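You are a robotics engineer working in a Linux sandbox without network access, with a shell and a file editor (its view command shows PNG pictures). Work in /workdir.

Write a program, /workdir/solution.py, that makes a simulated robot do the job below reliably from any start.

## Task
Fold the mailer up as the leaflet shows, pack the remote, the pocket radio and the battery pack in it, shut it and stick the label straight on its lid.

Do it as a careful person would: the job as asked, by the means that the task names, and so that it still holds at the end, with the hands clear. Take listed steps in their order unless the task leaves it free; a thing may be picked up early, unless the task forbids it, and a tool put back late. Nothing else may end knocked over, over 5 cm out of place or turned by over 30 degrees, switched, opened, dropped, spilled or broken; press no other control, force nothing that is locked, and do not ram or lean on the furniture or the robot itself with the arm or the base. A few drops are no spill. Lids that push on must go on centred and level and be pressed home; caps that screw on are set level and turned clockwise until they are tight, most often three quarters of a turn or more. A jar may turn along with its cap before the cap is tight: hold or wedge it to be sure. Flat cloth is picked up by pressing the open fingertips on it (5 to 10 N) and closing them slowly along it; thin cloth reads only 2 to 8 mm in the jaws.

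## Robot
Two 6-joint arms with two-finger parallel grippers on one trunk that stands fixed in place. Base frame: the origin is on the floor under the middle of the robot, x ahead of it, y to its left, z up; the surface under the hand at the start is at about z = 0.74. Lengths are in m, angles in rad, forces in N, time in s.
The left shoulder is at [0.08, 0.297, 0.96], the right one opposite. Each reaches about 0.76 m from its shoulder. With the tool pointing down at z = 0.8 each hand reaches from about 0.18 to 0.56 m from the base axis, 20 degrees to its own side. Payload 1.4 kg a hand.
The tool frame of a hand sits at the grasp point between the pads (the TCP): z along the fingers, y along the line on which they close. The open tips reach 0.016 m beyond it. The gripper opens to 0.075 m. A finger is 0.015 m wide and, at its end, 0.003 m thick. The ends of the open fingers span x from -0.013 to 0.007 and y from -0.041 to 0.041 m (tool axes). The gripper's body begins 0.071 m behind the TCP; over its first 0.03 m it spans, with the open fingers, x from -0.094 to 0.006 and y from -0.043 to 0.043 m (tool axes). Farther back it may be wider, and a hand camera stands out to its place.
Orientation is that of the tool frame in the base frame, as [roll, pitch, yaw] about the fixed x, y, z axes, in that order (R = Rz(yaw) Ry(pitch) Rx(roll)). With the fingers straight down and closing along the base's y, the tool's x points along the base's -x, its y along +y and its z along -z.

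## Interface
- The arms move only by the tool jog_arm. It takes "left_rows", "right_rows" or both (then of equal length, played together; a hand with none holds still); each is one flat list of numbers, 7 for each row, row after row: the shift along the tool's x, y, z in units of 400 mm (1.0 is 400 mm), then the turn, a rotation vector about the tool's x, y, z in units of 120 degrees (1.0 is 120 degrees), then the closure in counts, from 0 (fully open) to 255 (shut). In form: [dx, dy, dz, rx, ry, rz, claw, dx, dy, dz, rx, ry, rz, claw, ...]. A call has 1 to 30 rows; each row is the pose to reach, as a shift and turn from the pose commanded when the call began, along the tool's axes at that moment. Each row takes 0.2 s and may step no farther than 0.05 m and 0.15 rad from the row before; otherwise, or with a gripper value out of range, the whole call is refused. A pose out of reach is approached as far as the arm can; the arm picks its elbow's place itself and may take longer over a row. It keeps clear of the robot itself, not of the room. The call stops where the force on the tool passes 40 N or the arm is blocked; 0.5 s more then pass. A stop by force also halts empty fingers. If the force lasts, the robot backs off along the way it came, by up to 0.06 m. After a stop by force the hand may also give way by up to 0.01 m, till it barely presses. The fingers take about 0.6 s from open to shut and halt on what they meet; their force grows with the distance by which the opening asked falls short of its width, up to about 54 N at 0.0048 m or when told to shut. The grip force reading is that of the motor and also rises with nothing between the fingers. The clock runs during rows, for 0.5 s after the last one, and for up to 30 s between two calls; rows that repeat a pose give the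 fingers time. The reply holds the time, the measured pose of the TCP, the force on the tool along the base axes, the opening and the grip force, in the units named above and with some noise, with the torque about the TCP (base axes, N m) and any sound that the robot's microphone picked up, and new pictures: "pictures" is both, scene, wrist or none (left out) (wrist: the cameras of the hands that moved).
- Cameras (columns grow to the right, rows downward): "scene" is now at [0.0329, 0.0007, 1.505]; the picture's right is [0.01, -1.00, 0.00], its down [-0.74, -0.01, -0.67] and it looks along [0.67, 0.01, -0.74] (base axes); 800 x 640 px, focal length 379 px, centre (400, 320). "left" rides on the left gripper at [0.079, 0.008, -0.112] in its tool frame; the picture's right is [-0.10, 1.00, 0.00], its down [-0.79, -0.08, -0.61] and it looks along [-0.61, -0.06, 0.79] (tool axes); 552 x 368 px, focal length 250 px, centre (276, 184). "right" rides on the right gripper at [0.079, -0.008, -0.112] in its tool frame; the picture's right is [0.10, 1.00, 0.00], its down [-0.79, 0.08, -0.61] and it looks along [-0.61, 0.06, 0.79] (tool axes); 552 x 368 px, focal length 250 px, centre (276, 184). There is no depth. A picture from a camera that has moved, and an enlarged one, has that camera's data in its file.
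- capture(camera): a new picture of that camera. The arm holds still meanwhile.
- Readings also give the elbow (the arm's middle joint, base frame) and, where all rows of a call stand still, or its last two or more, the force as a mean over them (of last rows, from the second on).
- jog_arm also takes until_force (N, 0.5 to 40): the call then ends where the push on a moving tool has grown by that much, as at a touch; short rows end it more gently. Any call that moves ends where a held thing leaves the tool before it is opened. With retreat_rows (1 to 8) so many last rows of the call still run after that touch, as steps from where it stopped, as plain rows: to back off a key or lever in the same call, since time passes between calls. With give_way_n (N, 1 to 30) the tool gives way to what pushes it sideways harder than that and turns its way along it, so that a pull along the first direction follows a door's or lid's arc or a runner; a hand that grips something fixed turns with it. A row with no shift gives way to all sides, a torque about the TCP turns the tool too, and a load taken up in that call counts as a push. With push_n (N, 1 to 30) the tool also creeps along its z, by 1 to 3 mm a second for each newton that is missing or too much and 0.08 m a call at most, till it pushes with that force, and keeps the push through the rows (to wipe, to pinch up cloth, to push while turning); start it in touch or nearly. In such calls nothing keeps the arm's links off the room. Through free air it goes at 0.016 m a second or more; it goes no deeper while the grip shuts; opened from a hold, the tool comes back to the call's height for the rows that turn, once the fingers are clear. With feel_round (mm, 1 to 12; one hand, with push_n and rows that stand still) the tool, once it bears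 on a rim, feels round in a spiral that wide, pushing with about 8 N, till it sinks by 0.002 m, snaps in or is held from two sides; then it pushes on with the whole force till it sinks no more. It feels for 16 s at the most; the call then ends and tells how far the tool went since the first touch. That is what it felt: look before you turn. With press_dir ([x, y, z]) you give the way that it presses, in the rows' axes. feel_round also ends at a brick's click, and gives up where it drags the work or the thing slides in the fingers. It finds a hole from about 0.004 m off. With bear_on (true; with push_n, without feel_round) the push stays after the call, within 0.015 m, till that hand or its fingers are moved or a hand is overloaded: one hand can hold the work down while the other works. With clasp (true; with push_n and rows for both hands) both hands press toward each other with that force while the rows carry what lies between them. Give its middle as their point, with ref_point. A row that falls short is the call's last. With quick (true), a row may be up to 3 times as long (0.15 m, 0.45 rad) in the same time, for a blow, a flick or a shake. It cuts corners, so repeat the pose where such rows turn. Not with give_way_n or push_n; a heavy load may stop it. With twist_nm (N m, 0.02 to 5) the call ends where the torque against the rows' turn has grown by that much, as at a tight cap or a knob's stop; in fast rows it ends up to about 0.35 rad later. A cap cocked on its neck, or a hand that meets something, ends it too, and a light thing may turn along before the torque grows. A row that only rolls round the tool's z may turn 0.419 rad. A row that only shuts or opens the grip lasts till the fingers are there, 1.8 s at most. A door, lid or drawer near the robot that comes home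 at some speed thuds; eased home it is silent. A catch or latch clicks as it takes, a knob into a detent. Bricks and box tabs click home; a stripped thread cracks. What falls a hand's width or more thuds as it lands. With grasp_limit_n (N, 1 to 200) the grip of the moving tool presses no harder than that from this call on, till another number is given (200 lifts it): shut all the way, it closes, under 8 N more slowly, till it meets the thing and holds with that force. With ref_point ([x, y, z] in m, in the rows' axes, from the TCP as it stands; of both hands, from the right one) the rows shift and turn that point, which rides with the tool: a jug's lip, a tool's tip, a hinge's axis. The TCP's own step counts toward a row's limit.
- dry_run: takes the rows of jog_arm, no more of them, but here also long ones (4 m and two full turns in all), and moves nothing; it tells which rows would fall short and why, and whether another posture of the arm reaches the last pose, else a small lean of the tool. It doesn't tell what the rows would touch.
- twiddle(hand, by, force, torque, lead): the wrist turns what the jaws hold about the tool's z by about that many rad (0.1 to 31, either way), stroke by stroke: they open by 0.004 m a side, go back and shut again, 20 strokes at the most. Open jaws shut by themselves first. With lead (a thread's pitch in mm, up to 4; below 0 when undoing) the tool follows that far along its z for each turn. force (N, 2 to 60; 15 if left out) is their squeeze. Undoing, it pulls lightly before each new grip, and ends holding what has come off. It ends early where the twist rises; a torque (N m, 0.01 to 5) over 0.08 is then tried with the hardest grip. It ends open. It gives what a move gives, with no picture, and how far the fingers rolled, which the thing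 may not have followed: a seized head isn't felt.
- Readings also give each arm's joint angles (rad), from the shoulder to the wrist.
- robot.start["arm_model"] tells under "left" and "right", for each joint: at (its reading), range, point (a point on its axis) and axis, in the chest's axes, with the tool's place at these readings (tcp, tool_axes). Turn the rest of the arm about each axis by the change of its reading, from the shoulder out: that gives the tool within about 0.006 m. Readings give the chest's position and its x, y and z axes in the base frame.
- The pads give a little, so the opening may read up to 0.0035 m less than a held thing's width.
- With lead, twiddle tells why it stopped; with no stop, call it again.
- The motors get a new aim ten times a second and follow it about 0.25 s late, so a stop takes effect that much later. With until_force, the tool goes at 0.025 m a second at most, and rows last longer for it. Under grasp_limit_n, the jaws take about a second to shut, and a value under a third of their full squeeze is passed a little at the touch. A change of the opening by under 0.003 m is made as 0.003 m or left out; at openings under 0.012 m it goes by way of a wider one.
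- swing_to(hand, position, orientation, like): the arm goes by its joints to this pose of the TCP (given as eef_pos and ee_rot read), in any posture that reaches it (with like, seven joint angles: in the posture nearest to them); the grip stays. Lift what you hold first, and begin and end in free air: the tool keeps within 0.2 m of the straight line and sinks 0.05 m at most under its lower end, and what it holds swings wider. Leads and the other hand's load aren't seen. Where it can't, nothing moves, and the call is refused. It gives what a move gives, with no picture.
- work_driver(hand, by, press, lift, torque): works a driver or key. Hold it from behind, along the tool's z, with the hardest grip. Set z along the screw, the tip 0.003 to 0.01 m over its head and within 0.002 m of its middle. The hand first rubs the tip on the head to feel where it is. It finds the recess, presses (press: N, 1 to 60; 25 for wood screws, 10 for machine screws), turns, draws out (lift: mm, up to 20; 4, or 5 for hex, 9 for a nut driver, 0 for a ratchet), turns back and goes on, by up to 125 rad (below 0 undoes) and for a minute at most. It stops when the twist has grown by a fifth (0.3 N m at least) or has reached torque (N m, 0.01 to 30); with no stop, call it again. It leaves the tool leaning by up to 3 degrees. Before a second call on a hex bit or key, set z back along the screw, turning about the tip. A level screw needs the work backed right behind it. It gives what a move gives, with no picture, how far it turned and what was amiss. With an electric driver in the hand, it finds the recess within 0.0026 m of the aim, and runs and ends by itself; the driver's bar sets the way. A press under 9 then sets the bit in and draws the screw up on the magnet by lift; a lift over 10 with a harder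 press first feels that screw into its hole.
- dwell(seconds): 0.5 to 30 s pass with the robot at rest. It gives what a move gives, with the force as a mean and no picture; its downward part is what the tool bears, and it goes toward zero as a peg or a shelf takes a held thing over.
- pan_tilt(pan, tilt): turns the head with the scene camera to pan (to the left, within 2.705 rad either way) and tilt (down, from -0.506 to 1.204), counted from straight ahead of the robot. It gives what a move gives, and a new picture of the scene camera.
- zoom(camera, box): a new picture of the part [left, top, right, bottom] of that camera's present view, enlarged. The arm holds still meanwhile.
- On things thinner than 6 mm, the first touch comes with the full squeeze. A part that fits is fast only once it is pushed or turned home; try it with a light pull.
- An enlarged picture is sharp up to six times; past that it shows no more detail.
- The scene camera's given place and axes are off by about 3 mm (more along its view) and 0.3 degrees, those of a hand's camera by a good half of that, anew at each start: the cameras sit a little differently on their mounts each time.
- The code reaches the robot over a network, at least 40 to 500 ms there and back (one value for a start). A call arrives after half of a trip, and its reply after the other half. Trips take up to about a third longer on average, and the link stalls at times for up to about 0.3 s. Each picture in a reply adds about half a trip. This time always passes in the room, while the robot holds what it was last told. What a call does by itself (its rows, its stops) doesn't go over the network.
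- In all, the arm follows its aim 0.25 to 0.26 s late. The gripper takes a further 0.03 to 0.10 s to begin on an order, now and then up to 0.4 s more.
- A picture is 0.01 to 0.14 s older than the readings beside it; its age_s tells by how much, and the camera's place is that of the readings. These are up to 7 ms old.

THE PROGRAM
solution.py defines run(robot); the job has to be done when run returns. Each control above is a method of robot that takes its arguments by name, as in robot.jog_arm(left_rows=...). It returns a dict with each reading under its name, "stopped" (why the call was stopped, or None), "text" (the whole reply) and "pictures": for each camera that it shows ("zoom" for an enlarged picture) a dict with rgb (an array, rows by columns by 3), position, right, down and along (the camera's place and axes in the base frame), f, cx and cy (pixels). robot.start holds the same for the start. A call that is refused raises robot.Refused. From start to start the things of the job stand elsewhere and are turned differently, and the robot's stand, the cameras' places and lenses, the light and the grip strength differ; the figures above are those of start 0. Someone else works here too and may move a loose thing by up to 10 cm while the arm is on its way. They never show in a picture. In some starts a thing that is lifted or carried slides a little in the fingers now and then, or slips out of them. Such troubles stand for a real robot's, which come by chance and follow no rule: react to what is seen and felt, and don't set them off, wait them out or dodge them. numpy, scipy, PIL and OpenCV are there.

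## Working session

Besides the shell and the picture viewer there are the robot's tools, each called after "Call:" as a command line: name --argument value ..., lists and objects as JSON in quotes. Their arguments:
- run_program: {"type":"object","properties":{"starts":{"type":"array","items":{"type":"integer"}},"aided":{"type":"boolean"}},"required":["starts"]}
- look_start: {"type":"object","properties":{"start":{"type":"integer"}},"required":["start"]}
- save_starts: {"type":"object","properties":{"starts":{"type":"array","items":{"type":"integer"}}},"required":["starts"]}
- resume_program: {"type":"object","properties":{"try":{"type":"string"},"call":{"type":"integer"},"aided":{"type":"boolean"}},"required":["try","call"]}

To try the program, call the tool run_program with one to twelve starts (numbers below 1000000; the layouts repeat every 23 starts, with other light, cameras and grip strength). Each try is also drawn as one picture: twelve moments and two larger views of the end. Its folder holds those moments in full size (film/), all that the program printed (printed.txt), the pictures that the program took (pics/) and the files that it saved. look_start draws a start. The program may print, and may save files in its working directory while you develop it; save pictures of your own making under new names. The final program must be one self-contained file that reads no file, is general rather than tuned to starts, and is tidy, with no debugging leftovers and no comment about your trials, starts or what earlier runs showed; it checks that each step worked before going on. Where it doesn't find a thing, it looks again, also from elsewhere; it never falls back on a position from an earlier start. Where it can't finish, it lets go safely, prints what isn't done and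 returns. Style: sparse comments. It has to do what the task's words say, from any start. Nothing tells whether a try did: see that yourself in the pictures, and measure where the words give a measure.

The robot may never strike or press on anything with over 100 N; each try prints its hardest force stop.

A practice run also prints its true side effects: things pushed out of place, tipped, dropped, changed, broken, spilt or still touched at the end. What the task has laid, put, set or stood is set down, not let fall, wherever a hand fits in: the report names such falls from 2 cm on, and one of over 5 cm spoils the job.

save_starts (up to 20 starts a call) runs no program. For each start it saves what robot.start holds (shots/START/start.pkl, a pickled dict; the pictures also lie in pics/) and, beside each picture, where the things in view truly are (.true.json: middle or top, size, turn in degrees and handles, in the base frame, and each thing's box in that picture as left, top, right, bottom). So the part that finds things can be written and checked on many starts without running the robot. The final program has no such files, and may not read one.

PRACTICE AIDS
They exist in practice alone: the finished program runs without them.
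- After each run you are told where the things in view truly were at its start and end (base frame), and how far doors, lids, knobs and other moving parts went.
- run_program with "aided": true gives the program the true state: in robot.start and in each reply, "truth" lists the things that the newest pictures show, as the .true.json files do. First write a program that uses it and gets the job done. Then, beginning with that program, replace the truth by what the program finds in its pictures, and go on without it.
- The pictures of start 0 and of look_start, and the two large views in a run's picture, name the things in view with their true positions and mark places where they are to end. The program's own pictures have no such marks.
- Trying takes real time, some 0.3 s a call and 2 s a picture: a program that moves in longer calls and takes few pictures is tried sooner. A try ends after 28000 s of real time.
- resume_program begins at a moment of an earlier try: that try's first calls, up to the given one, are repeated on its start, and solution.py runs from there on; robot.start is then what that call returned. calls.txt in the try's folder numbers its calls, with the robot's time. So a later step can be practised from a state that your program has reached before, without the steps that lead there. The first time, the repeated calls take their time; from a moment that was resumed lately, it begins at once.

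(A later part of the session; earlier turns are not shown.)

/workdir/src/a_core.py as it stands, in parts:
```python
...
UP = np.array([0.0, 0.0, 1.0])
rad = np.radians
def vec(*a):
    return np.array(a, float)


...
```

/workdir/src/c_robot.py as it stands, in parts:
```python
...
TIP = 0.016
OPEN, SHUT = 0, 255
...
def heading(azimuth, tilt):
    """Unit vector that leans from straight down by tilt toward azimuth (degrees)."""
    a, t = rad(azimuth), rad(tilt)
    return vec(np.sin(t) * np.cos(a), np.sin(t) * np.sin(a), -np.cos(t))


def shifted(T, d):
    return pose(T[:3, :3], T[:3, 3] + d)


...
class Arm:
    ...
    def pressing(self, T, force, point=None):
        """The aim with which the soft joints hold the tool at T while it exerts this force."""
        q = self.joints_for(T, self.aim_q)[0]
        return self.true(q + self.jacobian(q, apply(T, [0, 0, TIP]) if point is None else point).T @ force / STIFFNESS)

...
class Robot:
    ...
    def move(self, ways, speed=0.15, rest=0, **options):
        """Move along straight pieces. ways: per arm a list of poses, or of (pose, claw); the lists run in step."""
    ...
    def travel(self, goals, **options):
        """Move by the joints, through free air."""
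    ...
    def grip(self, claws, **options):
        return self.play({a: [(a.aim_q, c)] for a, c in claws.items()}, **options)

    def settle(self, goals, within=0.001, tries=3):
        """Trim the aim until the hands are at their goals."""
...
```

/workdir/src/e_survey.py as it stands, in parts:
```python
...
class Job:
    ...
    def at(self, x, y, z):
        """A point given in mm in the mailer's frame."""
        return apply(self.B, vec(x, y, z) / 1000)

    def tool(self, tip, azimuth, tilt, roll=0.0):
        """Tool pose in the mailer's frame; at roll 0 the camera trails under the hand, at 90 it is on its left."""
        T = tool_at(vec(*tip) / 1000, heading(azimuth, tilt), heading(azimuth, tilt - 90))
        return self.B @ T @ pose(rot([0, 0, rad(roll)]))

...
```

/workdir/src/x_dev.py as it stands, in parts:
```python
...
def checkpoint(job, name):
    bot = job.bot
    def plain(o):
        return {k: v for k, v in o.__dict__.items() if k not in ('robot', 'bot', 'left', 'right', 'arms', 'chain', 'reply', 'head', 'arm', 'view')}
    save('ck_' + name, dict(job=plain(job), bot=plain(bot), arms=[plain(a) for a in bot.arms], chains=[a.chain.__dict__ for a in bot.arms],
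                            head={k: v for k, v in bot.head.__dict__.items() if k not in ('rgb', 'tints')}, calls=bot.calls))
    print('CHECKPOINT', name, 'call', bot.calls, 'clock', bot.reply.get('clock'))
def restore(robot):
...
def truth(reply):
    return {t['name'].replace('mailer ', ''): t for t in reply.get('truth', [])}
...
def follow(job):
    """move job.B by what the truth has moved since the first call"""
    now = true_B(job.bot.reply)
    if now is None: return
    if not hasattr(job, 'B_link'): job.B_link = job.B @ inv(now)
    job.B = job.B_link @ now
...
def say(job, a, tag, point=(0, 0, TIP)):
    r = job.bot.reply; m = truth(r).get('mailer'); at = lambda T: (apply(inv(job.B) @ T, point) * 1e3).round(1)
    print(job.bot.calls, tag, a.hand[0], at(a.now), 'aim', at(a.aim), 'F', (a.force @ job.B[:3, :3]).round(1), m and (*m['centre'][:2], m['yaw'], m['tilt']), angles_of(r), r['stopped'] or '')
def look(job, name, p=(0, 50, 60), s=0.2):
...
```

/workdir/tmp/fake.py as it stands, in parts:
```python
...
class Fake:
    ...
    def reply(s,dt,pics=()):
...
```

```bash
cd /workdir && cat src/d_see.py src/e_survey.py src/x_dev.py
```

```text
# ---------------------------------------------------------------- seeing
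def tints(view):
    """Brownness, log brightness, and a brownness that blurs evenly across edges."""
    if not hasattr(view, 'tints'):
        im = cv2.GaussianBlur(view.rgb.astype(np.float32), (0, 0), 0.8)
        total = im.sum(2) + 20
        warm = im[..., 0] - im[..., 2]
        view.tints = warm / total, np.log(total), warm / np.percentile(total[::4, ::4], 85)
    return view.tints


def robot_mask(view, arms, grow=5):
    """Where the arms and hands lie in a picture."""
    mask = np.zeros((view.h, view.w), np.uint8)
    ball = np.array([unit(p) for p in np.array(np.meshgrid(*[[-1, 0, 1]] * 3)).reshape(3, -1).T if p.any()])
    for arm in arms:
        T = arm.now
        joints = apply(arm.stand(arm.error), arm.chain.frames(arm.q + arm.error[6:])[1])
        hulls = [apply(T, h) for h in hand_hulls(arm.gap)]
        if np.linalg.norm(view.T[:3, 3] - apply(T, arm.camera[:3, 3])) < 0.03:
            hulls = hulls[:5]
        else:
            hulls += [np.vstack([joints[i] + r * ball, joints[j] + r * ball])
                      for i, j, r in ((1, 2, 0.055), (2, 3, 0.06), (3, 4, 0.055), (4, 5, 0.055))]
        for hull in hulls:
            hull = hull[apply(inv(view.T), hull)[:, 2] > 0.015]
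            if len(hull) > 2:
                cv2.fillConvexPoly(mask, cv2.convexHull(np.clip(view.project(hull), -9000, 9000).astype(np.int32)), 1)
    return cv2.dilate(mask, np.ones((2 * grow + 1,) * 2, np.uint8)).astype(np.float32)


def flat_outline():
    P, N = (np.vstack([r[i][r[2]] for r in RIMS.values()]) for i in (0, 1))
    keep = ~np.any([inside(p[3], (P + 0.006 * N)[:, :2]) for p in PANELS.values()], 0) & (abs(P[:, 0]) < 0.238)
    P, N = list(P[keep]), list(N[keep])
    for sx in (-1, 1):
        for y in (-0.053, -0.010, 0.0, 0.010, 0.053):
            P, N = P + [vec(sx * 0.2386, y, 0)], N + [vec(sx, 0, 0)]
    return np.array(P), np.array(N)


FLAT = flat_outline()


def edge_search(view, image, uv, n, reach, mask):
    """Strongest fall of `image` along each normal: its offset and its strength."""
    s = np.arange(-reach, reach + 0.1, 0.5)
    U = uv[:, None] + n[:, None] * s[:, None]
    g = view.sample(image, U - n[:, None]) - view.sample(image, U + n[:, None])
    g *= (view.sample(mask, U) < 0.01) & (U > 3).all(-1) & (U < [view.w - 4, view.h - 4]).all(-1)
    g *= (view.sample(mask, uv[:, None]) < 0.01) & (uv > 3).all(1)[:, None] & (uv < [view.w - 4, view.h - 4]).all(1)[:, None]
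    best = g.max(1)
    w = np.maximum(g - 0.5 * best[:, None], 0) * (abs(s - s[g.argmax(1)][:, None]) < 2.1) + 1e-9
    return (w * s).sum(1) / w.sum(1), best


def image_normals(view, P, along, out, T=None):
    uv = view.project(P, T)
    t = view.project(P + 0.001 * along, T) - uv
    n = np.c_[t[:, 1], -t[:, 0]] / (np.linalg.norm(t, axis=1)[:, None] + 1e-9)
    return uv, n * np.where(((view.project(P + 0.001 * out, T) - uv) * n).sum(1) < 0, -1, 1)[:, None]


def camera_from_blank(view, B, mask, reaches, doubt):
    """The camera's pose that fits the flat blank's outline; also its covariance and the share that fits."""
    P, N = apply(B, FLAT[0] + [0, 0, CARD]), FLAT[1] @ B[:3, :3].T
    T = view.T
    for reach in reaches:
        E = P - np.outer(((T[:3, 3] - P) * N).sum(1) > 0, UP * CARD / 4)
        uv, n = image_normals(view, E, np.cross(UP, N), N, T)
        offset, strength = edge_search(view, tints(view)[2], uv, n, reach, mask)
        ok = (strength > 0.03) & (apply(inv(T), E)[:, 2] > 0.03)
        if ok.sum() < 30:
            return T, np.eye(6), 0.0
        E, goal, n = E[ok], (uv + n * offset[:, None])[ok], n[ok]

        def misfit(x):
            moved = T @ pose(rot(x[:3]), x[3:6])
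            D = inv(view.T) @ moved
            return np.r_[((view.project(E, moved) - goal) * n).sum(1) + x[6],
                         rotvec(D[:3, :3]) / doubt[0], D[:3, 3] / doubt[1], x[6] / 0.15]
        fit = least_squares(misfit, np.zeros(7), loss='cauchy', f_scale=max(0.7, reach / 6), max_nfev=15)
        T = T @ pose(rot(fit.x[:3]), fit.x[3:6])
    return T, np.linalg.inv(fit.jac.T @ fit.jac)[:6, :6], np.mean(abs(fit.fun[:-7]) < 1.2)


def top_view(view, image, z, step):
    """Resample a picture on a level plane; rows run along the base's x, columns along its y."""
    x, y = np.meshgrid(np.arange(0.0, 0.95, step), np.arange(-0.75, 0.85, step), indexing='ij')
    uv = view.project(np.stack([x, y, np.full_like(x, z)], -1)).astype(np.float32)
    return cv2.remap(image, uv[..., 0], uv[..., 1], cv2.INTER_LINEAR), lambda r, c: vec(r * step, c * step - 0.75)


def flat_pose(x, y, yaw):
    return pose(rot([0, 0, yaw]), (x, y, TABLE))


def yaw_of(T):
    return np.arctan2(T[1, 0], T[0, 0])


def find_blank(view, mask):
    """Rough pose of the flat blank, by matching its shape with the brown in the picture."""
    step, half = 0.004, 90
    brown = tints(view)[0]
    score, place = top_view(view, (np.clip((brown - 0.10) / 0.04, -1, 1) * (1 - mask)).astype(np.float32), TABLE, step)
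    score = cv2.copyMakeBorder(score, half, half, half, half, cv2.BORDER_CONSTANT, value=0)
    best = (-1, None)
    for yaw in rad(np.arange(0, 360, 3)):
        shape = np.zeros((2 * half + 1,) * 2, np.uint8)
        for panel in PANELS.values():
            cv2.fillPoly(shape, [np.round((panel[3] @ rot([0, 0, yaw])[:2, :2].T)[:, ::-1] / step + half).astype(np.int32)], 1)
        template = 2.0 * shape - cv2.dilate(shape, np.ones((9, 9), np.uint8))
        _, value, _, (c, r) = cv2.minMaxLoc(cv2.matchTemplate(score, template.astype(np.float32), cv2.TM_CCORR))
        best = max(best, (value / abs(template).sum(), flat_pose(*place(r, c), yaw)), key=lambda b: b[0])
    return best[1] if best[0] > 0.4 else None


def find_fingertips(arm, views):
    """Where the open fingertips show in a hand camera, from pictures with different backgrounds."""
    bright = np.percentile([v.rgb.astype(np.float32).sum(2) for v in views], 75, axis=0).astype(np.float32)
    found = []
    for s in (-1, 1):
        point = vec(0.006, s * (arm.gap / 2 + 0.001), 0.0145)
        grid = np.stack(np.meshgrid(np.arange(-12, 12, 0.2), np.arange(-9, 12, 0.2)), -1) + views[0].project(point, arm.mount)
        patch = views[0].sample(bright, grid)
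        dark = patch < (np.percentile(patch[-15:], 10) + np.median(patch[:10])) / 2
        _, labels = cv2.connectedComponents(dark.astype(np.uint8))
        finger = labels == np.bincount(labels[-1][dark[-1]], minlength=1).argmax()
        top = np.argmax(finger.sum(1) >= 8)
        if 0 < top < 90:
            found.append((point, vec(grid[top:top + 5][finger[top:top + 5], 0].mean(), grid[top, 0, 1])))
    return [(point, (uv - views[0].c) / views[0].f) for point, uv in found]


# ---------------------------------------------------------------- getting ready
def rest_pose(arm):
    return tool_at(vec(0.2, arm.side * (0.47 if arm.side > 0 else 0.42), 0.98), -UP, vec(-1, -0.8 * arm.side, 0))


def corners(B, angles):
    F = panel_frames(B, angles)
    return np.vstack([apply(F[n], np.c_[p[3], np.zeros(len(p[3]))]) for n, p in PANELS.items()])


def azimuth_from(arm, point):
    d = point - arm.chain.point[0]
    return np.degrees(np.arctan2(d[1], d[0]))


class Job:
    def __init__(self, robot):
        self.bot = Robot(robot)
        self.left, self.right = self.bot.arms
        self.B, self.angles = None, {}

    def at(self, x, y, z):
        """A point given in mm in the mailer's frame."""
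        return apply(self.B, vec(x, y, z) / 1000)

    def tool(self, tip, azimuth, tilt, roll=0.0):
        """Tool pose in the mailer's frame; at roll 0 the camera trails under the hand, at 90 it is on its left."""
        T = tool_at(vec(*tip) / 1000, heading(azimuth, tilt), heading(azimuth, tilt - 90))
        return self.B @ T @ pose(rot([0, 0, rad(roll)]))

    def tip_of(self, arm):
        return apply(inv(self.B), arm.tip) * 1000

    def park(self, *arms):
        self.bot.travel({a: rest_pose(a) for a in arms or self.bot.arms})

    def survey(self):
        """Find the blank, and level the head camera on it."""
        bot = self.bot
        self.park()
        for target in (vec(0.44, 0, TABLE), vec(0.44, 0.25, TABLE), vec(0.44, -0.25, TABLE)):
            view = bot.turn_head(target)
            B = find_blank(view, robot_mask(view, bot.arms))
            if B is None:
                continue
            view = bot.overview(corners(B, {}))
            mask = robot_mask(view, bot.arms, 15)
            T, _, share = camera_from_blank(view, B, mask, (40, 25, 15, 8, 4, 3), (0.1, 0.1))
            if share > 0.6:
                seen = view.T @ inv(T) @ B
                self.B = flat_pose(*view.on_plane(view.project(seen[:3, 3]), TABLE)[:2], yaw_of(seen))
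                bot.head_fix = self.B @ inv(seen)
                print('blank', self.B[:3, 3], np.degrees(yaw_of(self.B)), 'fix', seen[:3, 3] - self.B[:3, 3], np.degrees(rotvec(bot.head_fix[:3, :3])), share)
                return
        raise Trouble('the flat mailer was not found')

    def sight(self, arm, view, reaches, doubt):
        T, cov, share = camera_from_blank(view, self.B, robot_mask(view, self.bot.arms, 8), reaches, doubt)
        if share > 0.75:
            cov = cov + np.diag([0.002 ** 2] * 3 + [0.0005 ** 2] * 3)
            return arm.q, T, np.linalg.cholesky(np.linalg.inv(cov)).T

    def learn_arm(self, arm):
        """Look at the blank from several postures and fit the arm's errors."""
        bot, views = self.bot, []
        middle = apply(self.B, [0, 0.05, 0]) * 0.5 + vec(0.4, 0, TABLE) * 0.5
        for dx, dy, z, tilt, swing, roll in ((-0.04, 0.10, 0.95, 0, 0, 0), (0.02, 0.02, 0.90, 15, 15, 50), (0.03, -0.06, 0.87, 30, 0, 85),
                                             (-0.08, -0.04, 0.85, 10, -25, 30), (-0.09, 0.08, 0.86, 10, -30, -40),
                                             (0.0, 0.05, 0.85, 25, 10, -85), (0.06, 0.11, 0.88, 20, -20, -45), (-0.02, 0.0, 0.92, 12, 20, 0)):
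            tip = vec(middle[0] + dx, middle[1] + arm.side * dy, z)
            azimuth = azimuth_from(arm, tip)
            reach = np.linalg.norm((tip - arm.chain.point[0])[:2])
            out = heading(azimuth, 90)
            along = rot(out * rad(swing * arm.side)) @ heading(azimuth, max(tilt, 250 * (reach - 0.44)))
            T = tool_at(tip, along, -out) @ pose(rot([0, 0, rad(roll * arm.side)]))
            T = arm.true(arm.joints_for(T, arm.chain.at, 0.08)[0])
            view = bot.hand_view(arm, bot.travel({arm: (T, OPEN)}, pictures='wrist'))
            views.append(view)
            sight = self.sight(arm, view, (36, 28, 20, 12, 8, 5, 3) if len(arm.sights) < 2 else (12, 8, 5, 3), (0.2, 0.03))
            if sight:
                arm.sights.append(sight)
                arm.calibrate()
        arm.fingertips = find_fingertips(arm, views)
        misfit = arm.calibrate()
        print(arm.hand, len(arm.sights), len(arm.fingertips), 'rms', misfit.std(), 'base', arm.error[:6] * 1e3, np.degrees(arm.error[6:]), 'cam', (inv(arm.mount) @ arm.camera)[:3, 3] * 1e3)
        if len(arm.sights) < 4:
            raise Trouble(f'the {arm.hand} hand camera did not see the mailer')

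    def get_ready(self):
        self.survey()
        for arm in self.bot.arms:
            self.learn_arm(arm)
            self.park(arm)


import pickle as _pickle
from PIL import Image as _Image
def save(name, obj):
    _pickle.dump(obj, open(name + '.pkl', 'wb'))
def savepic(name, pic):
    _Image.fromarray(pic['rgb'] if isinstance(pic, dict) else pic).save(name + '.png')
np.set_printoptions(precision=4, suppress=True, linewidth=160)
import base64 as _b64, zlib as _zlib
def checkpoint(job, name):
    bot = job.bot
    def plain(o):
        return {k: v for k, v in o.__dict__.items() if k not in ('robot', 'bot', 'left', 'right', 'arms', 'chain', 'reply', 'head', 'arm', 'view')}
    save('ck_' + name, dict(job=plain(job), bot=plain(bot), arms=[plain(a) for a in bot.arms], chains=[a.chain.__dict__ for a in bot.arms],
                            head={k: v for k, v in bot.head.__dict__.items() if k not in ('rgb', 'tints')}, calls=bot.calls))
    print('CHECKPOINT', name, 'call', bot.calls, 'clock', bot.reply.get('clock'))
def restore(robot):
    d = _pickle.loads(_zlib.decompress(_b64.b64decode(STATE)))
    def make(cls, dd):
        o = cls.__new__(cls); o.__dict__.update(dd); return o
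    job = make(Job, d['job']); bot = job.bot = make(Robot, d['bot']); bot.robot = robot
    bot.arms = tuple(make(Arm, a) for a in d['arms']); bot.left, bot.right = job.left, job.right = bot.arms
    for a, c in zip(bot.arms, d['chains']): a.chain = make(Chain, c)
    bot.head = make(View, d['head']); bot.reply = robot.start
    return job
def truth(reply):
    return {t['name'].replace('mailer ', ''): t for t in reply.get('truth', [])}
def tell(job, reply=None):
    T = truth(reply or job.bot.reply)
    m = T.get('mailer')
    print('   TRUE', m and (m['centre'], m['yaw'], m['tilt']), {n: t['now'] for n, t in T.items() if t.get('now')})
_shots = []
def snap(job, name, size=0.2):
    v = job.bot.overview(apply(job.B, [[x, y, z] for x in (-size, size) for y in (-0.12, 0.15) for z in (0, 0.15)]), 0.0)
    print('SNAP', len(_shots), name); tell(job)
    im = v.rgb.copy(); cv2.putText(im, f'{len(_shots)} {name}', (8, 28), 0, 0.9, (255, 255, 0), 2)
    _shots.append(cv2.resize(im, (500, 400), interpolation=cv2.INTER_AREA))
    S = _shots + [0 * _shots[0]] * (-len(_shots) % 3)
    savepic('sheet', np.vstack([np.hstack(S[i:i + 3]) for i in range(0, len(S), 3)]))
    save(f'snap{len(_shots) - 1}', dict(view={k: x for k, x in v.__dict__.items() if k != 'tints'}, truth=job.bot.reply.get('truth'), B=job.B,
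         arms=[dict(q=a.q, gap=a.gap) for a in job.bot.arms]))
    return v
def st(job, tag=''):
    r = job.bot.reply
    print(tag, *[f"{a.hand[0]} tip {job.tip_of(a).round(1)} aim {(apply(inv(job.B) @ a.aim, [0, 0, TIP]) * 1e3).round(1)} F {a.force} gap {a.gap}" for a in job.bot.arms], r['stopped'] or '',
          [l for l in r['text'].split('\n') if 'sound' in l or 'heard' in l or 'click' in l] or '')
def wsnap(job, arm, name, box=None):
    if box: v = job.bot.call('zoom', camera=arm.hand, box=box)['pictures']['zoom']['rgb']
    else: v = job.bot.hand_view(arm).rgb
    print('SNAP', len(_shots), name); tell(job)
    im = np.zeros((400, 500, 3), np.uint8); im[:333] = cv2.resize(v, (500, 333), interpolation=cv2.INTER_AREA)
    cv2.putText(im, f'{len(_shots)} {name}', (8, 370), 0, 0.9, (255, 255, 0), 2)
    _shots.append(im)
    S = _shots + [0 * _shots[0]] * (-len(_shots) % 3)
    savepic('sheet', np.vstack([np.hstack(S[i:i + 3]) for i in range(0, len(S), 3)]))
def s1(job, a, tag=''):
    r = job.bot.reply; T = truth(r); m = T.get('mailer')
    print(tag, a.hand[0], job.tip_of(a).round(1), 'aim', (apply(inv(job.B) @ a.aim, [0, 0, TIP]) * 1e3).round(1), 'F', a.force, m and (m['centre'], m['yaw'], m['tilt']), {n: t['now'] for n, t in T.items() if t.get('now')})
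def true_B(reply):
    T = truth(reply); m = T.get('mailer')
    if not m: return None
    yaw = rad(m['yaw'])
    return flat_pose(m['centre'][0], m['centre'][1], yaw)
def follow(job):
    """move job.B by what the truth has moved since the first call"""
    now = true_B(job.bot.reply)
    if now is None: return
    if not hasattr(job, 'B_link'): job.B_link = job.B @ inv(now)
    job.B = job.B_link @ now
def finger_pose(job, T, gap, toward):
    """shift T so that the pad on the `toward` (box frame) side has its tip where the shut tip was"""
    s = np.sign(T[:3, 1] @ (job.B[:3, :3] @ vec(*toward)))
    return shifted(T, -s * gap / 2 * T[:3, 1])
_log = []
_call = Robot.call
def _logged(self, name, **args):
    r = _call(self, name, **args)
    if 'left_eef_pos' in r:
        _log.append(dict(n=self.calls, name=name, clock=r.get('clock'), truth=r.get('truth'), stopped=r['stopped'], text=r['text'][-200:],
                         **{a.hand: dict(q=a.q, order=a.order, aim_q=a.aim_q, lead=a.lead, F=a.force, M=r.get(a.hand + '_ft_torque'), gap=a.gap, grip=r[a.hand + '_gripper_force']) for a in self.arms}))
        save('log', _log)
    return r
Robot.call = _logged
def angles_of(reply):
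    short = lambda n: ''.join(w[0] for w in n.split()[:-1]) + '_' + n.split()[-1] if ' ' in n else n
    return {short(n): t['now'] for n, t in truth(reply).items() if abs(t.get('now', 0)) > 0.15}
def say(job, a, tag, point=(0, 0, TIP)):
    r = job.bot.reply; m = truth(r).get('mailer'); at = lambda T: (apply(inv(job.B) @ T, point) * 1e3).round(1)
    print(job.bot.calls, tag, a.hand[0], at(a.now), 'aim', at(a.aim), 'F', (a.force @ job.B[:3, :3]).round(1), m and (*m['centre'][:2], m['yaw'], m['tilt']), angles_of(r), r['stopped'] or '')
def look(job, name, p=(0, 50, 60), s=0.2):
    c = vec(*p) / 1000
    v = job.bot.overview(apply(job.B, [c + s * vec(a, b, 0) for a in (-1, 1) for b in (-1, 1)]), 0.0)
    im = v.rgb.copy(); cv2.putText(im, f'{len(_shots)} {name}', (8, 28), 0, 0.9, (255, 255, 0), 2)
    save(f'snap{len(_shots)}', dict(view={k: x for k, x in v.__dict__.items() if k != 'tints'}, truth=job.bot.reply.get('truth'), B=job.B,
         arms=[dict(q=a.q, gap=a.gap) for a in job.bot.arms]))
    _shots.append(cv2.resize(im, (450, 360), interpolation=cv2.INTER_AREA))
    S = _shots + [0 * _shots[0]] * (-len(_shots) % 3)
    savepic('sheet', np.vstack([np.hstack(S[i:i + 3]) for i in range(0, len(S), 3)]))
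    print(job.bot.calls, 'LOOK', len(_shots) - 1, name, angles_of(job.bot.reply))
def closeup(job, arm, name, point, half=46):
    uv = View(dict(rgb=np.zeros((368, 552, 3)), f=250, cx=276, cy=184, right=[1, 0, 0], down=[0, 1, 0], along=[0, 0, 1], position=[0, 0, 0])).project(vec(*point), arm.camera)
    box = [int(uv[0] - half), int(uv[1] - half * 2 / 3), int(uv[0] + half), int(uv[1] + half * 2 / 3)]
    v = job.bot.call('zoom', camera=arm.hand, box=box)['pictures']['zoom']['rgb']
    im = np.zeros((360, 450, 3), np.uint8); im[:300] = np.clip(cv2.resize(v, (450, 300), interpolation=cv2.INTER_AREA) * 1.5, 0, 255)
    cv2.putText(im, f'{len(_shots)} {name}', (8, 340), 0, 0.8, (255, 255, 0), 2); _shots.append(im)
    S = _shots + [0 * _shots[0]] * (-len(_shots) % 3)
    savepic('sheet', np.vstack([np.hstack(S[i:i + 3]) for i in range(0, len(S), 3)]))
```

```bash
cd /workdir && cat build.py tmp/fake.py tmp/e14.py tmp/ik.py; cat runs/017_start5/printed.txt | head -80
```

```text
import sys,glob,pickle,base64,zlib
parts=[open(f).read() for f in sorted(glob.glob('src/[a-w]_*.py'))]
if len(sys.argv)>1:
    parts.append(open('src/x_dev.py').read())
    if len(sys.argv)>2:
        raw=open(sys.argv[2],'rb').read(); print('resume at call',pickle.loads(raw)['calls'])
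        parts.append('STATE = %r\n'%base64.b64encode(zlib.compress(raw)))
    parts.append(open(sys.argv[1]).read())
s=''.join(parts); compile(s,'solution.py','exec'); open('solution.py','w').write(s)
"""kinematic dry run of solution.py:  python3 tmp/fake.py"""
import sys,os,pickle,numpy as np
src=open('/workdir/solution.py').read()
os.makedirs('/tmp/fake',exist_ok=True); os.chdir('/tmp/fake')
G={}; exec(src,G); globals().update({k:v for k,v in G.items() if not k.startswith('__')})
class Refused(Exception): pass
class Fake:
    Refused=Refused
    def __init__(s):
        s.start={}; j=restore(s); s.job=j
        s.order={a.hand:a.order.copy() for a in j.bot.arms}; s.q={a.hand:a.q.copy() for a in j.bot.arms}; s.claw={a.hand:a.claw for a in j.bot.arms}
        s.arms={a.hand:a for a in j.bot.arms}; s.t=0; s.n=j.bot.calls; s.log=[]; s.start=s.reply(0)
    def reply(s,dt,pics=()):
        s.t+=dt+0.3; r=dict(clock=s.t,stopped=None,text='',pictures={})
        for h in HANDS:
            T=s.arms[h].chain.frames(s.q[h])[0]
            r[h+'_eef_pos']=T[:3,3].tolist(); r[h+'_ee_rot']=Rotation.from_matrix(T[:3,:3]).as_euler('xyz').tolist()
            r[h+'_joint angles']=np.insert(s.q[h],2,0).tolist(); r[h+'_finger_gap']=round(0.075*(1-s.claw[h]/255),4); r[h+'_wrist_force']=[0,0,0]; r[h+'_gripper_force']=0
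        for k in ('scene','zoom','left','right'):
            r['pictures'][k]=dict(rgb=np.zeros((640,800,3),np.uint8),f=379,cx=400,cy=320,position=[0.03,0,1.5],right=[0,-1,0],down=[-.74,0,-.67],along=[.67,0,-.74])
        return r
    def check(s):
        out=[]
        for h in HANDS:
            a=s.arms[h]; T=a.true(s.q[h]); z=min(apply(T,x)[:,2].min() for x in hand_hulls(0.075*(1-s.claw[h]/255))[1:2]+hand_hulls(0.075*(1-s.claw[h]/255))[3:])
            r=a.chain.range; out+=[(z-TABLE)*1e3,np.minimum(s.q[h]-r[:,0],r[:,1]-s.q[h]).min()]
        A,B=(s.arms[h].balls(s.q[h],0.075*(1-s.claw[h]/255)) for h in HANDS); out+=[1e3*gap_between(A,B),1e3*min(gap_to_body(A),gap_to_body(B))]
        s.log.append((s.n,dict(s.q),dict(s.claw)))
        return out
    def jog_arm(s,**k):
        s.n+=1; rows={h:np.reshape(k[h+'_rows'],(-1,7)) for h in HANDS if h+'_rows' in k}; n=len(next(iter(rows.values()))); assert n<=30
        O=dict(s.order); C=[]
        for i in range(n):
            for h,r in rows.items():
                T=O[h]@pose(rot(r[i,3:6]*rad(120)),r[i,:3]*0.4); d,a=apart(T,s.order[h])
                if d>0.05 or a>0.15: print('   FAKE refused step',h,i,d,a)
                s.order[h]=T; s.q[h],m=s.arms[h].chain.solve(T,s.q[h]); s.claw[h]=r[i,6]
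                if m>0.002: print('   FAKE miss',h,i,m)
            C.append(s.check())
        c=np.min(C,0); bad=min(c[0],c[2])<-75 or min(c[1],c[3])<0.02 or c[4:].min()<8
        if bad or '-v' in sys.argv: print('   call',s.n,'rows',n,'zbody L %.0f R %.0f  jmargin L %.2f R %.2f'%(c[0],c[2],c[1],c[3]),'clear',c[4:].round(0),'<<<<<<' if bad else '')
        return s.reply(0.2*n+0.5)
    def swing_to(s,hand,position,orientation,like):
        s.n+=1; s.order[hand]=pose(Rotation.from_euler('xyz',orientation).as_matrix(),position); q0=s.q[hand]; q1=np.array(like)[Chain.JOINTS]; C=[]
        for t in np.linspace(0,1,12): s.q[hand]=q0+(q1-q0)*t; C.append(s.check())
        print('   call',s.n,'swing',np.min(C,0).round(2)); return s.reply(2)
    def __getattr__(s,name):
        if name.startswith('_'): raise AttributeError
        def f(**k): s.n+=1; return s.reply(k.get('seconds',0))
        return f
f=Fake()
try: G['run'](f)
finally: print('sim time',f.t); pickle.dump(f.log,open('log.pkl','wb'))
def run(robot):
    job=restore(robot)
    bot,L,R=job.bot,job.left,job.right
    W=lambda *f: job.B[:3,:3]@vec(*f)
    def hold(arm,H,f=20,claw=SHUT,lift=0.05):
        bot.travel({arm:(shifted(H,lift*UP),claw)})
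        bot.move({arm:[shifted(H,0.007*UP)]})
        bot.move({arm:arm.pressing(H,W(0,0,-f))},speed=0.08); say(job,arm,'hold'); follow(job)
    def let_go(arm,lift=0.05):
        bot.move({arm:[arm.now,shifted(arm.now,lift*UP)]})
    def prise(arm,crease,az,length,roll,lean,N,rounds,pic=None):
        d=heading(az,90); crease=vec(*crease,0)
        def g(a,out,z,tilt,n=0,v=0):
            u=-d*np.cos(rad(a))+UP*np.sin(rad(a))
            T=job.tool(crease+(length+out)*u+z*UP,az,tilt,roll); tip=apply(T,[0,0,TIP]); T=hinge(tip,W(*d),rad(lean))@T
            return arm.pressing(shifted(T,-np.sign(T[:3,1]@W(*(-d)))*0.0375*T[:3,1]),W(*(-n*u+v*UP)),tip)
        T=g(0,0,0,10); pt=(0,np.sign(T[:3,1]@W(*(-d)))*0.0375,TIP)
        bot.travel({arm:(g(0,8,60,rounds[0][0]),OPEN)})
        for tilt,top in rounds:
            bot.move({arm:g(0,8,9,tilt)}); bot.settle({arm:g(0,8,9,tilt)},0.002,1)
            if pic: look(job,'before',*pic)
            bot.move({arm:g(0,8,1,tilt,0,-3)},speed=0.05); say(job,arm,'down',pt)
            bot.move({arm:[g(0,0,1,tilt,2,-3),g(0,0,1,tilt,N,-3)]},speed=0.06); say(job,arm,'push',pt)
            bot.move({arm:[g(a,0,0,tilt,N*(1-0.5*a/top),1.5) for a in np.linspace(0,top,4)[1:]]},speed=0.15); say(job,arm,'lift',pt)
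            bot.move({arm:[g(top*.6,6,0,tilt),g(top*.3,14,4,tilt)]},speed=0.15); say(job,arm,'off',pt)
        bot.move({arm:g(0,25,60,tilt)})
    follow(job)
    hold(R,job.tool((30,200,5),140,40,0),15,lift=0.06)
    prise(L,(-92.3,205),0,55.7,-90,10,5,((8,35),(35,55)),((-50,200,0),0.12))
    let_go(R); hold(R,job.tool((60,-15,5),180,35,0),25,OPEN)
    def p(x,a,r=141,tilt=50,out=0):
        return job.tool((x,64+r*np.cos(rad(a))+out*np.sin(rad(a)),r*np.sin(rad(a))-out*np.cos(rad(a))),8,tilt,-90)
    bot.move({L:(p(-165,15),SHUT)}); bot.move({L:p(-150,2.5)}); bot.settle({L:p(-150,2.5)},0.002,1); say(job,L,'ready')
    for x in (-125,-100,-80):
        bot.move({L:p(x,2.5)},speed=0.08); say(job,L,'under')
    for a in (15,35,60):
        bot.move({L:p(-70,a,out=8)},speed=0.1); say(job,L,f'arc {a}')
    look(job,'60',(0,150,60),.12)
    if truth(bot.reply).get('back wall',{}).get('now',99)<10: return
    bot.move({L:[p(-70,a,out=8) for a in (75,90,105)]},speed=0.1); say(job,L,f'arc 105')
    bot.move({L:[p(-70,a,out=8) for a in (90,75,60,45,30)]},speed=0.15); say(job,L,f'back'); follow(job)
    let_go(R); hold(R,job.tool((200,0,5),170,30,0),15,OPEN)
    bot.move({L:[p(-70,a,out=8) for a in (45,60,75,90,105,120)]},speed=0.15); say(job,L,f'arc 120')
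    bot.move({L:[p(-70,135,125,out=6),p(-70,150,100,out=4)]},speed=0.1); say(job,L,f'arc 150')
    bot.move({L:[p(-70,160,75,out=4),p(-70,168,55,out=4)]},speed=0.05); say(job,L,f'arc 168')
    bot.move({L:L.pressing(p(-70,176,55,out=4),W(0,0,-8))},speed=0.05); say(job,L,f'pressed')
    look(job,'flat',(0,0,0),0.2)
    bot.move({L:[p(-70,160,75,out=4),p(-70,150,100,out=4),p(-70,135,125,out=6)]+[p(-70,a,out=8) for a in (120,105,90,75,60,50)]},speed=0.15); say(job,L,f'back')
    bot.move({L:p(-200,50)}); say(job,L,'out'); follow(job)
    let_go(R)
    checkpoint(job,'back')
    look(job,'up',(0,50,60),0.2); say(job,L,'out')
import glob,pickle,zlib,base64
for f in sorted(glob.glob('src/[a-x]_*.py')): exec(open(f).read())
def load(ck):
    global STATE
    STATE=base64.b64encode(zlib.compress(open(ck,'rb').read()))
    class R: start={}
    return restore(R)
def chk(job,arm,T,tag=''):
    q,m=arm.joints_for(T,arm.chain.at); r=arm.chain.range
    print(tag,arm.hand,q.round(2),'miss %.3f'%m,'margin %.2f'%np.minimum(q-r[:,0],r[:,1]-q).min(),'cam',(apply(inv(job.B)@T,[.085,0,-.12])*1e3).round(0))
28 LOOK 0 before {'rl_wing': 0.2}
TRIAL left lid wing N 2.5 tilt 15 gap 0.075 start 0.0
  down,push [-157.3, 202.2, 1.9] [-144.4, 202.1, 3.3] 0.0
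    0 [-144.9, 203.6, 2.4] 0.0 edge z 0.0
    3 [-145.0, 203.4, 3.5] 0.0 edge z 0.0
    6 [-136.4, 202.5, 8.7] 0.0 edge z 0.0
    9 [-132.5, 207.6, 17.0] 0.0 edge z 0.0
TRIAL left lid wing N 5 tilt 15 gap 0.075 start 0.1
  down,push [-159.8, 202.0, 2.2] [-143.9, 202.1, 2.3] 0.0
    0 [-143.5, 203.1, 4.9] 1.4 edge z 1.4
    3 [-143.6, 202.6, 4.9] 1.4 edge z 1.4
    6 [-143.4, 202.5, 5.5] 2.6 edge z 2.5
    9 [-143.0, 202.8, 8.9] 6.2 edge z 6.0
    12 [-142.9, 202.7, 11.1] 8.1 edge z 7.8
    15 [-142.8, 202.6, 11.2] 8.5 edge z 8.2
    18 [-142.9, 202.4, 13.0] 10.1 edge z 9.8
    22 [-123.6, 196.7, 18.7] 0.0 edge z 0.0
TRIAL left lid wing N 9 tilt 15 gap 0.075 start 0.0
  down,push [-159.3, 202.9, 2.0] [-141.7, 203.5, 3.8] 0.1
    0 [-141.7, 203.6, 4.2] 0.7 edge z 0.7
    3 [-142.0, 203.4, 4.9] 1.4 edge z 1.4
    6 [-141.7, 203.8, 7.4] 3.7 edge z 3.6
    9 [-141.6, 203.8, 8.5] 5.2 edge z 5.0
    12 [-141.0, 204.1, 13.3] 10.0 edge z 9.7
    15 [-141.2, 203.8, 13.1] 9.9 edge z 9.6
    18 [-140.9, 204.0, 15.0] 12.1 edge z 11.7
    22 [-141.0, 203.7, 15.1] 12.0 edge z 11.6
TRIAL left lid wing N 5 tilt 12 gap 0 start 0.0
  down,push [-154.8, 202.8, 1.9] [-143.0, 202.9, 2.8] 0.0
    0 [-143.0, 203.3, 4.0] 0.6 edge z 0.6
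    3 [-143.0, 203.2, 3.8] 0.6 edge z 0.6
    6 [-142.8, 203.1, 6.6] 3.4 edge z 3.3
    9 [-142.6, 203.4, 9.5] 6.2 edge z 6.0
    12 [-142.4, 203.4, 10.9] 8.1 edge z 7.8
    15 [-141.8, 203.3, 14.7] 12.0 edge z 11.6
    18 [-141.6, 203.8, 15.9] 12.5 edge z 12.1
    22 [-116.5, 202.5, 27.0] 0.0 edge z 0.0
TRIAL left lid wing N 5 tilt 0 gap 0.075 start 0.0
  down,push [-161.3, 193.4, 1.0] [-140.9, 187.5, 3.0] 0.2
    0 [-143.1, 184.6, -1.1] 0.6 edge z 0.6
    3 [-134.5, 186.6, 4.2] 0.0 edge z 0.0
    6 [-127.6, 189.4, 10.0] 0.0 edge z 0.0
    9 [-126.0, 188.7, 13.8] 0.0 edge z 0.0
```

View /workdir/start0/pics/000_scene.png

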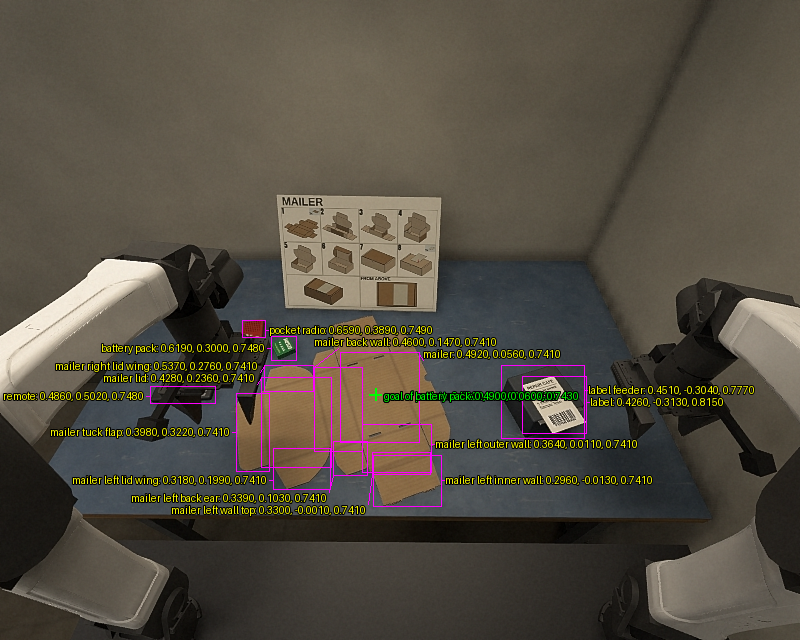

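```bash
cd /workdir && cat > tmp/e17.py <<'EOF'
def run(robot):
    job=restore(robot)
    bot,L,R=job.bot,job.left,job.right
    W=lambda *f: job.B[:3,:3]@vec(*f)
    def ang(n,d=99): return truth(bot.reply).get(n,{}).get('now',d)
    def hold(arm,H,f=20,claw=SHUT,lift=0.05,go=True):
        if go: bot.travel({arm:(shifted(H,lift*UP),claw)})
        else: bot.move({arm:[(shifted(H,lift*UP),claw)]})
        bot.move({arm:[shifted(H,0.007*UP),arm.pressing(H,W(0,0,-2)),arm.pressing(H,W(0,0,-f))]},speed=0.1); say(job,arm,'hold')
    def let_go(arm,H,lift=0.05):
        bot.move({arm:[H,shifted(H,lift*UP)]})
    def pinch_lift(arm,edge,az,length,roll,squeeze=16,press=22):
        d=heading(az,90); edge=vec(*edge,0); b=edge+75*d+3*UP
        def g(a,tilt,gap=75):
            return job.tool(a+gap/2*(d*np.cos(rad(tilt))+UP*np.sin(rad(tilt))),az,tilt,roll)
        s=np.sign(g(edge,0)[:3,1]@W(*(-d))); pt=lambda:(0,s*arm.gap/2,TIP)
        P=lambda p: job.at(*p)
        bot.travel({arm:(g(edge-7*d+50*UP,8),OPEN)}); bot.move({arm:g(edge-7*d+9*UP,8)}); bot.settle({arm:g(edge-7*d+9*UP,8)},0.002,1)
        bot.move({arm:[arm.pressing(g(edge-7*d,8),W(0,0,-1.5),P(edge)),arm.pressing(g(edge+3*d,8),W(0,0,-1.5)+W(*d),P(edge))]},speed=0.04); say(job,arm,'touch',pt())
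        edge=edge+3*d; b=b+3*d
        bot.move({arm:[arm.pressing(g(edge,2.3),W(0,0,-3)),arm.pressing(g(edge,2.3),W(0,0,-press))]},speed=0.08); say(job,arm,'press',pt())
        bot.grip({arm:SHUT},grasp_limit_n=squeeze); say(job,arm,f'squeeze {arm.gap} {bot.reply[arm.hand+"_gripper_force"]}',pt())
        for th in (8,16,24,32,44):
            a=edge+length*(d-d*np.cos(rad(th))+UP*np.sin(rad(th))); v=b-a
            T=g(a,np.degrees(np.arctan2(v[2],v@d)),np.linalg.norm(v))
            bot.move({arm:arm.pressing(T,W(0,0,-press),P(b))},speed=0.1); say(job,arm,f'th {th} {arm.gap}',pt())
        look(job,'pinched',(0,-60,0),0.15)
        bot.move({arm:(T,SHUT)}); bot.grip({arm:OPEN},grasp_limit_n=200)
        bot.move({arm:[shifted(T,W(*(-0.012*d+0.015*UP))),g(edge+70*UP,0)]}); say(job,arm,'off'); follow(job)
    follow(job)
    pinch_lift(R,(50,-129.3),90,65.3,-90)
    checkpoint(job,'pinched')
    if ang('front wall')<6: return
    H=job.tool((30,-110,5),150,20,-60)
    hold(R,H,8,go=False)
    look(job,'seesaw',(0,50,50))
    def p(x,a,r=141,tilt=50,out=0):
        return job.tool((x,64+r*np.cos(rad(a))+out*np.sin(rad(a)),r*np.sin(rad(a))-out*np.cos(rad(a))),8,tilt,-90)
    bot.travel({L:(p(-200,25),SHUT)}); bot.move({L:[p(-185,4),p(-125,4)]}); say(job,L,'under')
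    let_go(R,H,0.06); say(job,R,'released'); follow(job)
    H=job.tool((0,25,5),140,35,-50)
    hold(R,H,25,go=False)
    for a in (15,35,60):
        bot.move({L:p(-115,a,out=8)},speed=0.1); say(job,L,f'arc {a}')
    look(job,'60',(0,100,60),.2)
    checkpoint(job,'b60')
EOF
python3 build.py tmp/e17.py runs/006_start5/ck_ready.pkl && python3 tmp/fake.py -v | grep -v "^[0-9]* \(hold\|th\|LOOK\)" | cut -c1-150
```

```text
resume at call 21
   call 22 rows 22 zbody L 269 R 77  jmargin L 0.10 R 0.20 clear [374.  16.] 
   call 23 rows 2 zbody L 269 R 36  jmargin L 0.10 R 0.77 clear [382.  16.] 
   call 24 rows 1 zbody L 269 R 39  jmargin L 0.10 R 0.78 clear [382.  18.] 
   call 25 rows 5 zbody L 269 R 26  jmargin L 0.10 R 0.76 clear [382.  14.] 
25 touch r [  48.7 -119.4   -1.3] aim [  48.6 -121.7   -0.6] F [0. 0. 0.] None {} 
   call 26 rows 5 zbody L 269 R -2  jmargin L 0.10 R 0.84 clear [385.  11.] 
26 press r [  54.9 -162.8  -24.2] aim [  52.9 -160.5  -22.5] F [0. 0. 0.] None {} 
   call 27 rows 1 zbody L 269 R 2  jmargin L 0.10 R 0.84 clear [385.  28.] 
27 squeeze 0.0 0 r [  55.3 -125.5  -28.1] aim [  53.1 -123.2  -26.1] F [0. 0. 0.] None {} 
   call 28 rows 2 zbody L 269 R 4  jmargin L 0.10 R 0.90 clear [387.  34.] 
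   call 29 rows 1 zbody L 269 R 5  jmargin L 0.10 R 0.85 clear [394.  58.] 
   call 30 rows 1 zbody L 269 R 4  jmargin L 0.10 R 0.72 clear [400.  78.] 
   call 31 rows 1 zbody L 269 R -0  jmargin L 0.10 R 0.59 clear [408.  98.] 
   call 32 rows 2 zbody L 269 R -11  jmargin L 0.10 R 0.38 clear [413. 107.] 
   call 34 rows 2 zbody L 269 R 20  jmargin L 0.10 R 0.19 clear [418. 107.] 
   call 35 rows 1 zbody L 269 R 25  jmargin L 0.10 R 0.19 clear [418.  91.] 
   call 36 rows 7 zbody L 269 R 38  jmargin L 0.10 R 0.19 clear [374.  39.] 
36 off r [ 50.1 -89.3  70.7] aim [ 50.  -88.8  70. ] F [0. 0. 0.] None {} 
CHECKPOINT pinched call 36 clock 22.4
   call 37 rows 6 zbody L 269 R 81  jmargin L 0.10 R 0.50 clear [375.   1.] <<<<<<
   call 38 rows 6 zbody L 269 R 16  jmargin L 0.10 R 0.42 clear [405. -32.] <<<<<<
   call 40 rows 13 zbody L 72 R 16  jmargin L 0.16 R 0.42 clear [315. -32.] <<<<<<
   call 41 rows 5 zbody L 22 R 16  jmargin L 0.70 R 0.42 clear [276. -32.] <<<<<<
41 under l [-123.7  205.     7.9] aim [-125.   204.7    9.8] F [0. 0. 0.] None {} 
   call 42 rows 4 zbody L 22 R 33  jmargin L 0.75 R 0.45 clear [260. -17.] <<<<<<
42 released r [  28.6 -107.9   67.8] aim [  30. -110.   65.] F [0. 0. 0.] None {} 
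   call 43 rows 5 zbody L 22 R 74  jmargin L 0.75 R 0.57 clear [186.  21.] 
   call 44 rows 11 zbody L 22 R -43  jmargin L 0.75 R 0.67 clear [176.  49.] 
   call 45 rows 2 zbody L 34 R -43  jmargin L 0.75 R 0.67 clear [219.  49.] 
45 arc 15 l [-114.1  201.    30. ] aim [-115.   202.3   28.8] F [0. 0. 0.] None {} 
   call 46 rows 3 zbody L 59 R -43  jmargin L 0.76 R 0.67 clear [212.  49.] 
46 arc 35 l [-114.2  182.6   75.4] aim [-115.   184.1   74.3] F [0. 0. 0.] None {} 
   call 47 rows 4 zbody L 100 R -43  jmargin L 0.77 R 0.67 clear [192.  49.] 
47 arc 60 l [-114.2  140.6  119.2] aim [-115.   141.4  118.1] F [0. 0. 0.] None {} 
CHECKPOINT b60 call 48 clock 42.8
sim time 42.8
```

```bash
cd /workdir && sed -i 's/H=job.tool((30,-110,5),150,20,-60)/H=job.tool((30,-110,5),90,0,-90)/' tmp/e17.py && python3 build.py tmp/e17.py runs/006_start5/ck_ready.pkl && python3 tmp/fake.py | grep "call\|FAKE" | cut -c1-150
```

```text
resume at call 21
CHECKPOINT pinched call 36 clock 22.4
CHECKPOINT b60 call 48 clock 42.0
```

Call:
resume_program --try "006_start5" --call 21 --aided true

```text
start 5: the program ran to its end; ended at 89 s after 15 calls; force stops 0; side effects: none; picture: runs/018_start5/film.png
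truly, at the start (base frame, m): mailer middle [0.365, -0.052, 0.741], turned -82.0 degrees; remote middle [0.586, 0.256, 0.748], turned 99.0 degrees; mailer inside top [0.369, -0.051, 0.743], turned -82.0 degrees; pocket radio middle [0.322, 0.414, 0.749], turned 83.0 degrees; battery pack middle [0.488, 0.218, 0.748], turned -44.0 degrees; label middle [0.594, -0.294, 0.815], turned -107.0 degrees; mailer front wall middle [0.27, -0.065, 0.741], turned to 0.0 degrees (shut 90.0, open 0.0); mailer right front ear middle [0.289, -0.192, 0.741], turned to -0.0 degrees (shut 90.0, open 0.0); mailer right outer wall middle [0.384, -0.186, 0.741], turned to 0.0 degrees (shut 90.0, open 0.0); mailer back wall middle [0.461, -0.038, 0.741], turned to -0.0 degrees (shut 90.0, open 0.0); mailer right wall top middle [0.389, -0.222, 0.741], turned to 0.0 degrees (shut 90.0, open 0.0); mailer left front ear middle [0.253, 0.062, 0.741], turned to -0.0 degrees (shut 90.0, open 0.0); mailer left outer wall middle [0.346, 0.083, 0.741], turned to 0.0 degrees (shut 90.0, open 0.0); mailer right back ear middle [0.477, -0.166, 0.741], turned to 0.0 degrees (shut 90.0, open 0.0); mailer right inner wall middle [0.394, -0.257, 0.741], turned to 0.0 degrees (shut 90.0, open 0.0); mailer left wall top middle [0.341, 0.119, 0.741], turned to 0.0 degrees (shut 90.0, open 0.0)
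truly, at the end (base frame, m): mailer middle [0.36, -0.051, 0.742], turned -82.0 degrees; remote middle [0.586, 0.256, 0.748], turned 99.0 degrees; mailer inside top [0.364, -0.051, 0.743], turned -82.0 degrees; pocket radio middle [0.322, 0.414, 0.749], turned 83.0 degrees; battery pack middle [0.488, 0.218, 0.748], turned -44.0 degrees; label middle [0.594, -0.294, 0.815], turned -107.0 degrees; mailer front wall middle [0.265, -0.064, 0.744], turned to 4.6 degrees (shut 90.0, open 0.0); mailer right front ear middle [0.283, -0.192, 0.744], turned to 0.0 degrees (shut 90.0, open 0.0); mailer right outer wall middle [0.378, -0.186, 0.742], turned to 0.0 degrees (shut 90.0, open 0.0); mailer right wall top middle [0.383, -0.222, 0.742], turned to -0.0 degrees (shut 90.0, open 0.0); mailer right inner wall middle [0.387, -0.257, 0.742], turned to -0.0 degrees (shut 90.0, open 0.0); mailer left front ear middle [0.248, 0.063, 0.744], turned to -0.0 degrees (shut 90.0, open 0.0); mailer back wall middle [0.456, -0.039, 0.742], turned to -0.0 degrees (shut 90.0, open 0.0); mailer right back ear middle [0.471, -0.166, 0.742], turned to 0.1 degrees (shut 90.0, open 0.0); mailer left outer wall middle [0.342, 0.083, 0.742], turned to 0.1 degrees (shut 90.0, open 0.0); mailer left wall top middle [0.337, 0.119, 0.742], turned to -0.0 degrees (shut 90.0, open 0.0)
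truly, parts that move: mailer front wall turns from 90 (shut) to 0 (open) degrees: 0 at the start, 0 to 23 on the way, 4.6 at the end; mailer right front ear turns from 90 (shut) to 0 (open) degrees: -0 at the start, -0 to -0 on the way, 0 at the end; mailer right outer wall turns from 90 (shut) to 0 (open) degrees: 0 at the start, 0 to 0.1 on the way, 0 at the end; mailer back wall turns from 90 (shut) to 0 (open) degrees: -0 at the start, -0.1 to -0 on the way, -0 at the end; mailer right wall top turns from 90 (shut) to 0 (open) degrees: 0 at the start, 0 to 0 on the way, -0 at the end; mailer left front ear turns from 90 (shut) to 0 (open) degrees: -0 at the start, -0 to -0 on the way, -0 at the end; mailer left outer wall turns from 90 (shut) to 0 (open) degrees: 0 at the start, 0 to 0.1 on the way, 0.1 at the end; mailer right back ear turns from 90 (shut) to 0 (open) degrees: 0 at the start, 0 to 0.1 on the way, 0.1 at the end
25 touch r [  53.3 -137.7    0.4] aim [  48.6 -121.7   -0.6] F [-1.8 -1.6  3.6] (0.365, -0.052, -82.0, 0) {} 
26 press r [  51.3 -139.3   -0.1] aim [  52.9 -160.4  -22.5] F [ 1.6 -6.2 23.5] (0.366, -0.051, -82.0, 0) {} 
27 squeeze 0.0662 15.7 r [  51.3 -131.4   -0.2] aim [  52.9 -156.1  -22.9] F [-0.2 -4.5 24.1] (0.365, -0.051, -82.0, 0) {'f_wall': 0.2} 
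28 th 8 0.0659 r [  50.8 -131.3    9.1] aim [  52.  -161.9  -14.5] F [ 0.1 -2.2 21.3] (0.365, -0.051, -82.0, 0) {'f_wall': 8.3} 
29 th 16 0.0656 r [  51.2 -128.9   16.9] aim [  48.8 -147.3   -9.9] F [-0.  -2.9 19.7] (0.365, -0.051, -82.0, 0) {'f_wall': 15.3} 
30 th 24 0.0648 r [  51.1 -125.4   25.1] aim [  46.3 -131.4   -7.9] F [ 1.9 -2.5 18.5] (0.365, -0.051, -82.0, 0) {'f_wall': 23.0} 
31 th 32 0.0475 r [  51.2 -110.5   24.1] aim [  44.1 -107.9  -12.1] F [ 1.4 -1.5 17.8] (0.365, -0.051, -82.0, 0) {'f_wall': 4.6} 
32 th 44 0.0224 r [ 49.4 -89.7  16.7] aim [ 41.8 -75.9 -24.9] F [ 3.  -4.4 15.9] (0.362, -0.051, -82.0, 0) {'f_wall': 4.6} 
33 LOOK 0 pinched {'f_wall': 4.6}
36 off r [ 51.7 -88.3  69.4] aim [ 50.  -88.8  70. ] F [ 0.8 -2.8  0.7] (0.36, -0.051, -82.0, 0) {'f_wall': 4.6} 
CHECKPOINT pinched call 36 clock 88.9
```

```bash
cd /workdir && sed -i 's/squeeze=16,press=22/squeeze=24,press=29/' tmp/e17.py && python3 build.py tmp/e17.py runs/006_start5/ck_ready.pkl && python3 tmp/fake.py | grep "call\|FAKE" | cut -c1-150
```

```text
resume at call 21
   call 26 rows 6 zbody L 269 R -12  jmargin L 0.10 R 0.83 clear [385.   4.] <<<<<<
CHECKPOINT pinched call 36 clock 23.199999999999996
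CHECKPOINT b60 call 48 clock 42.8
```

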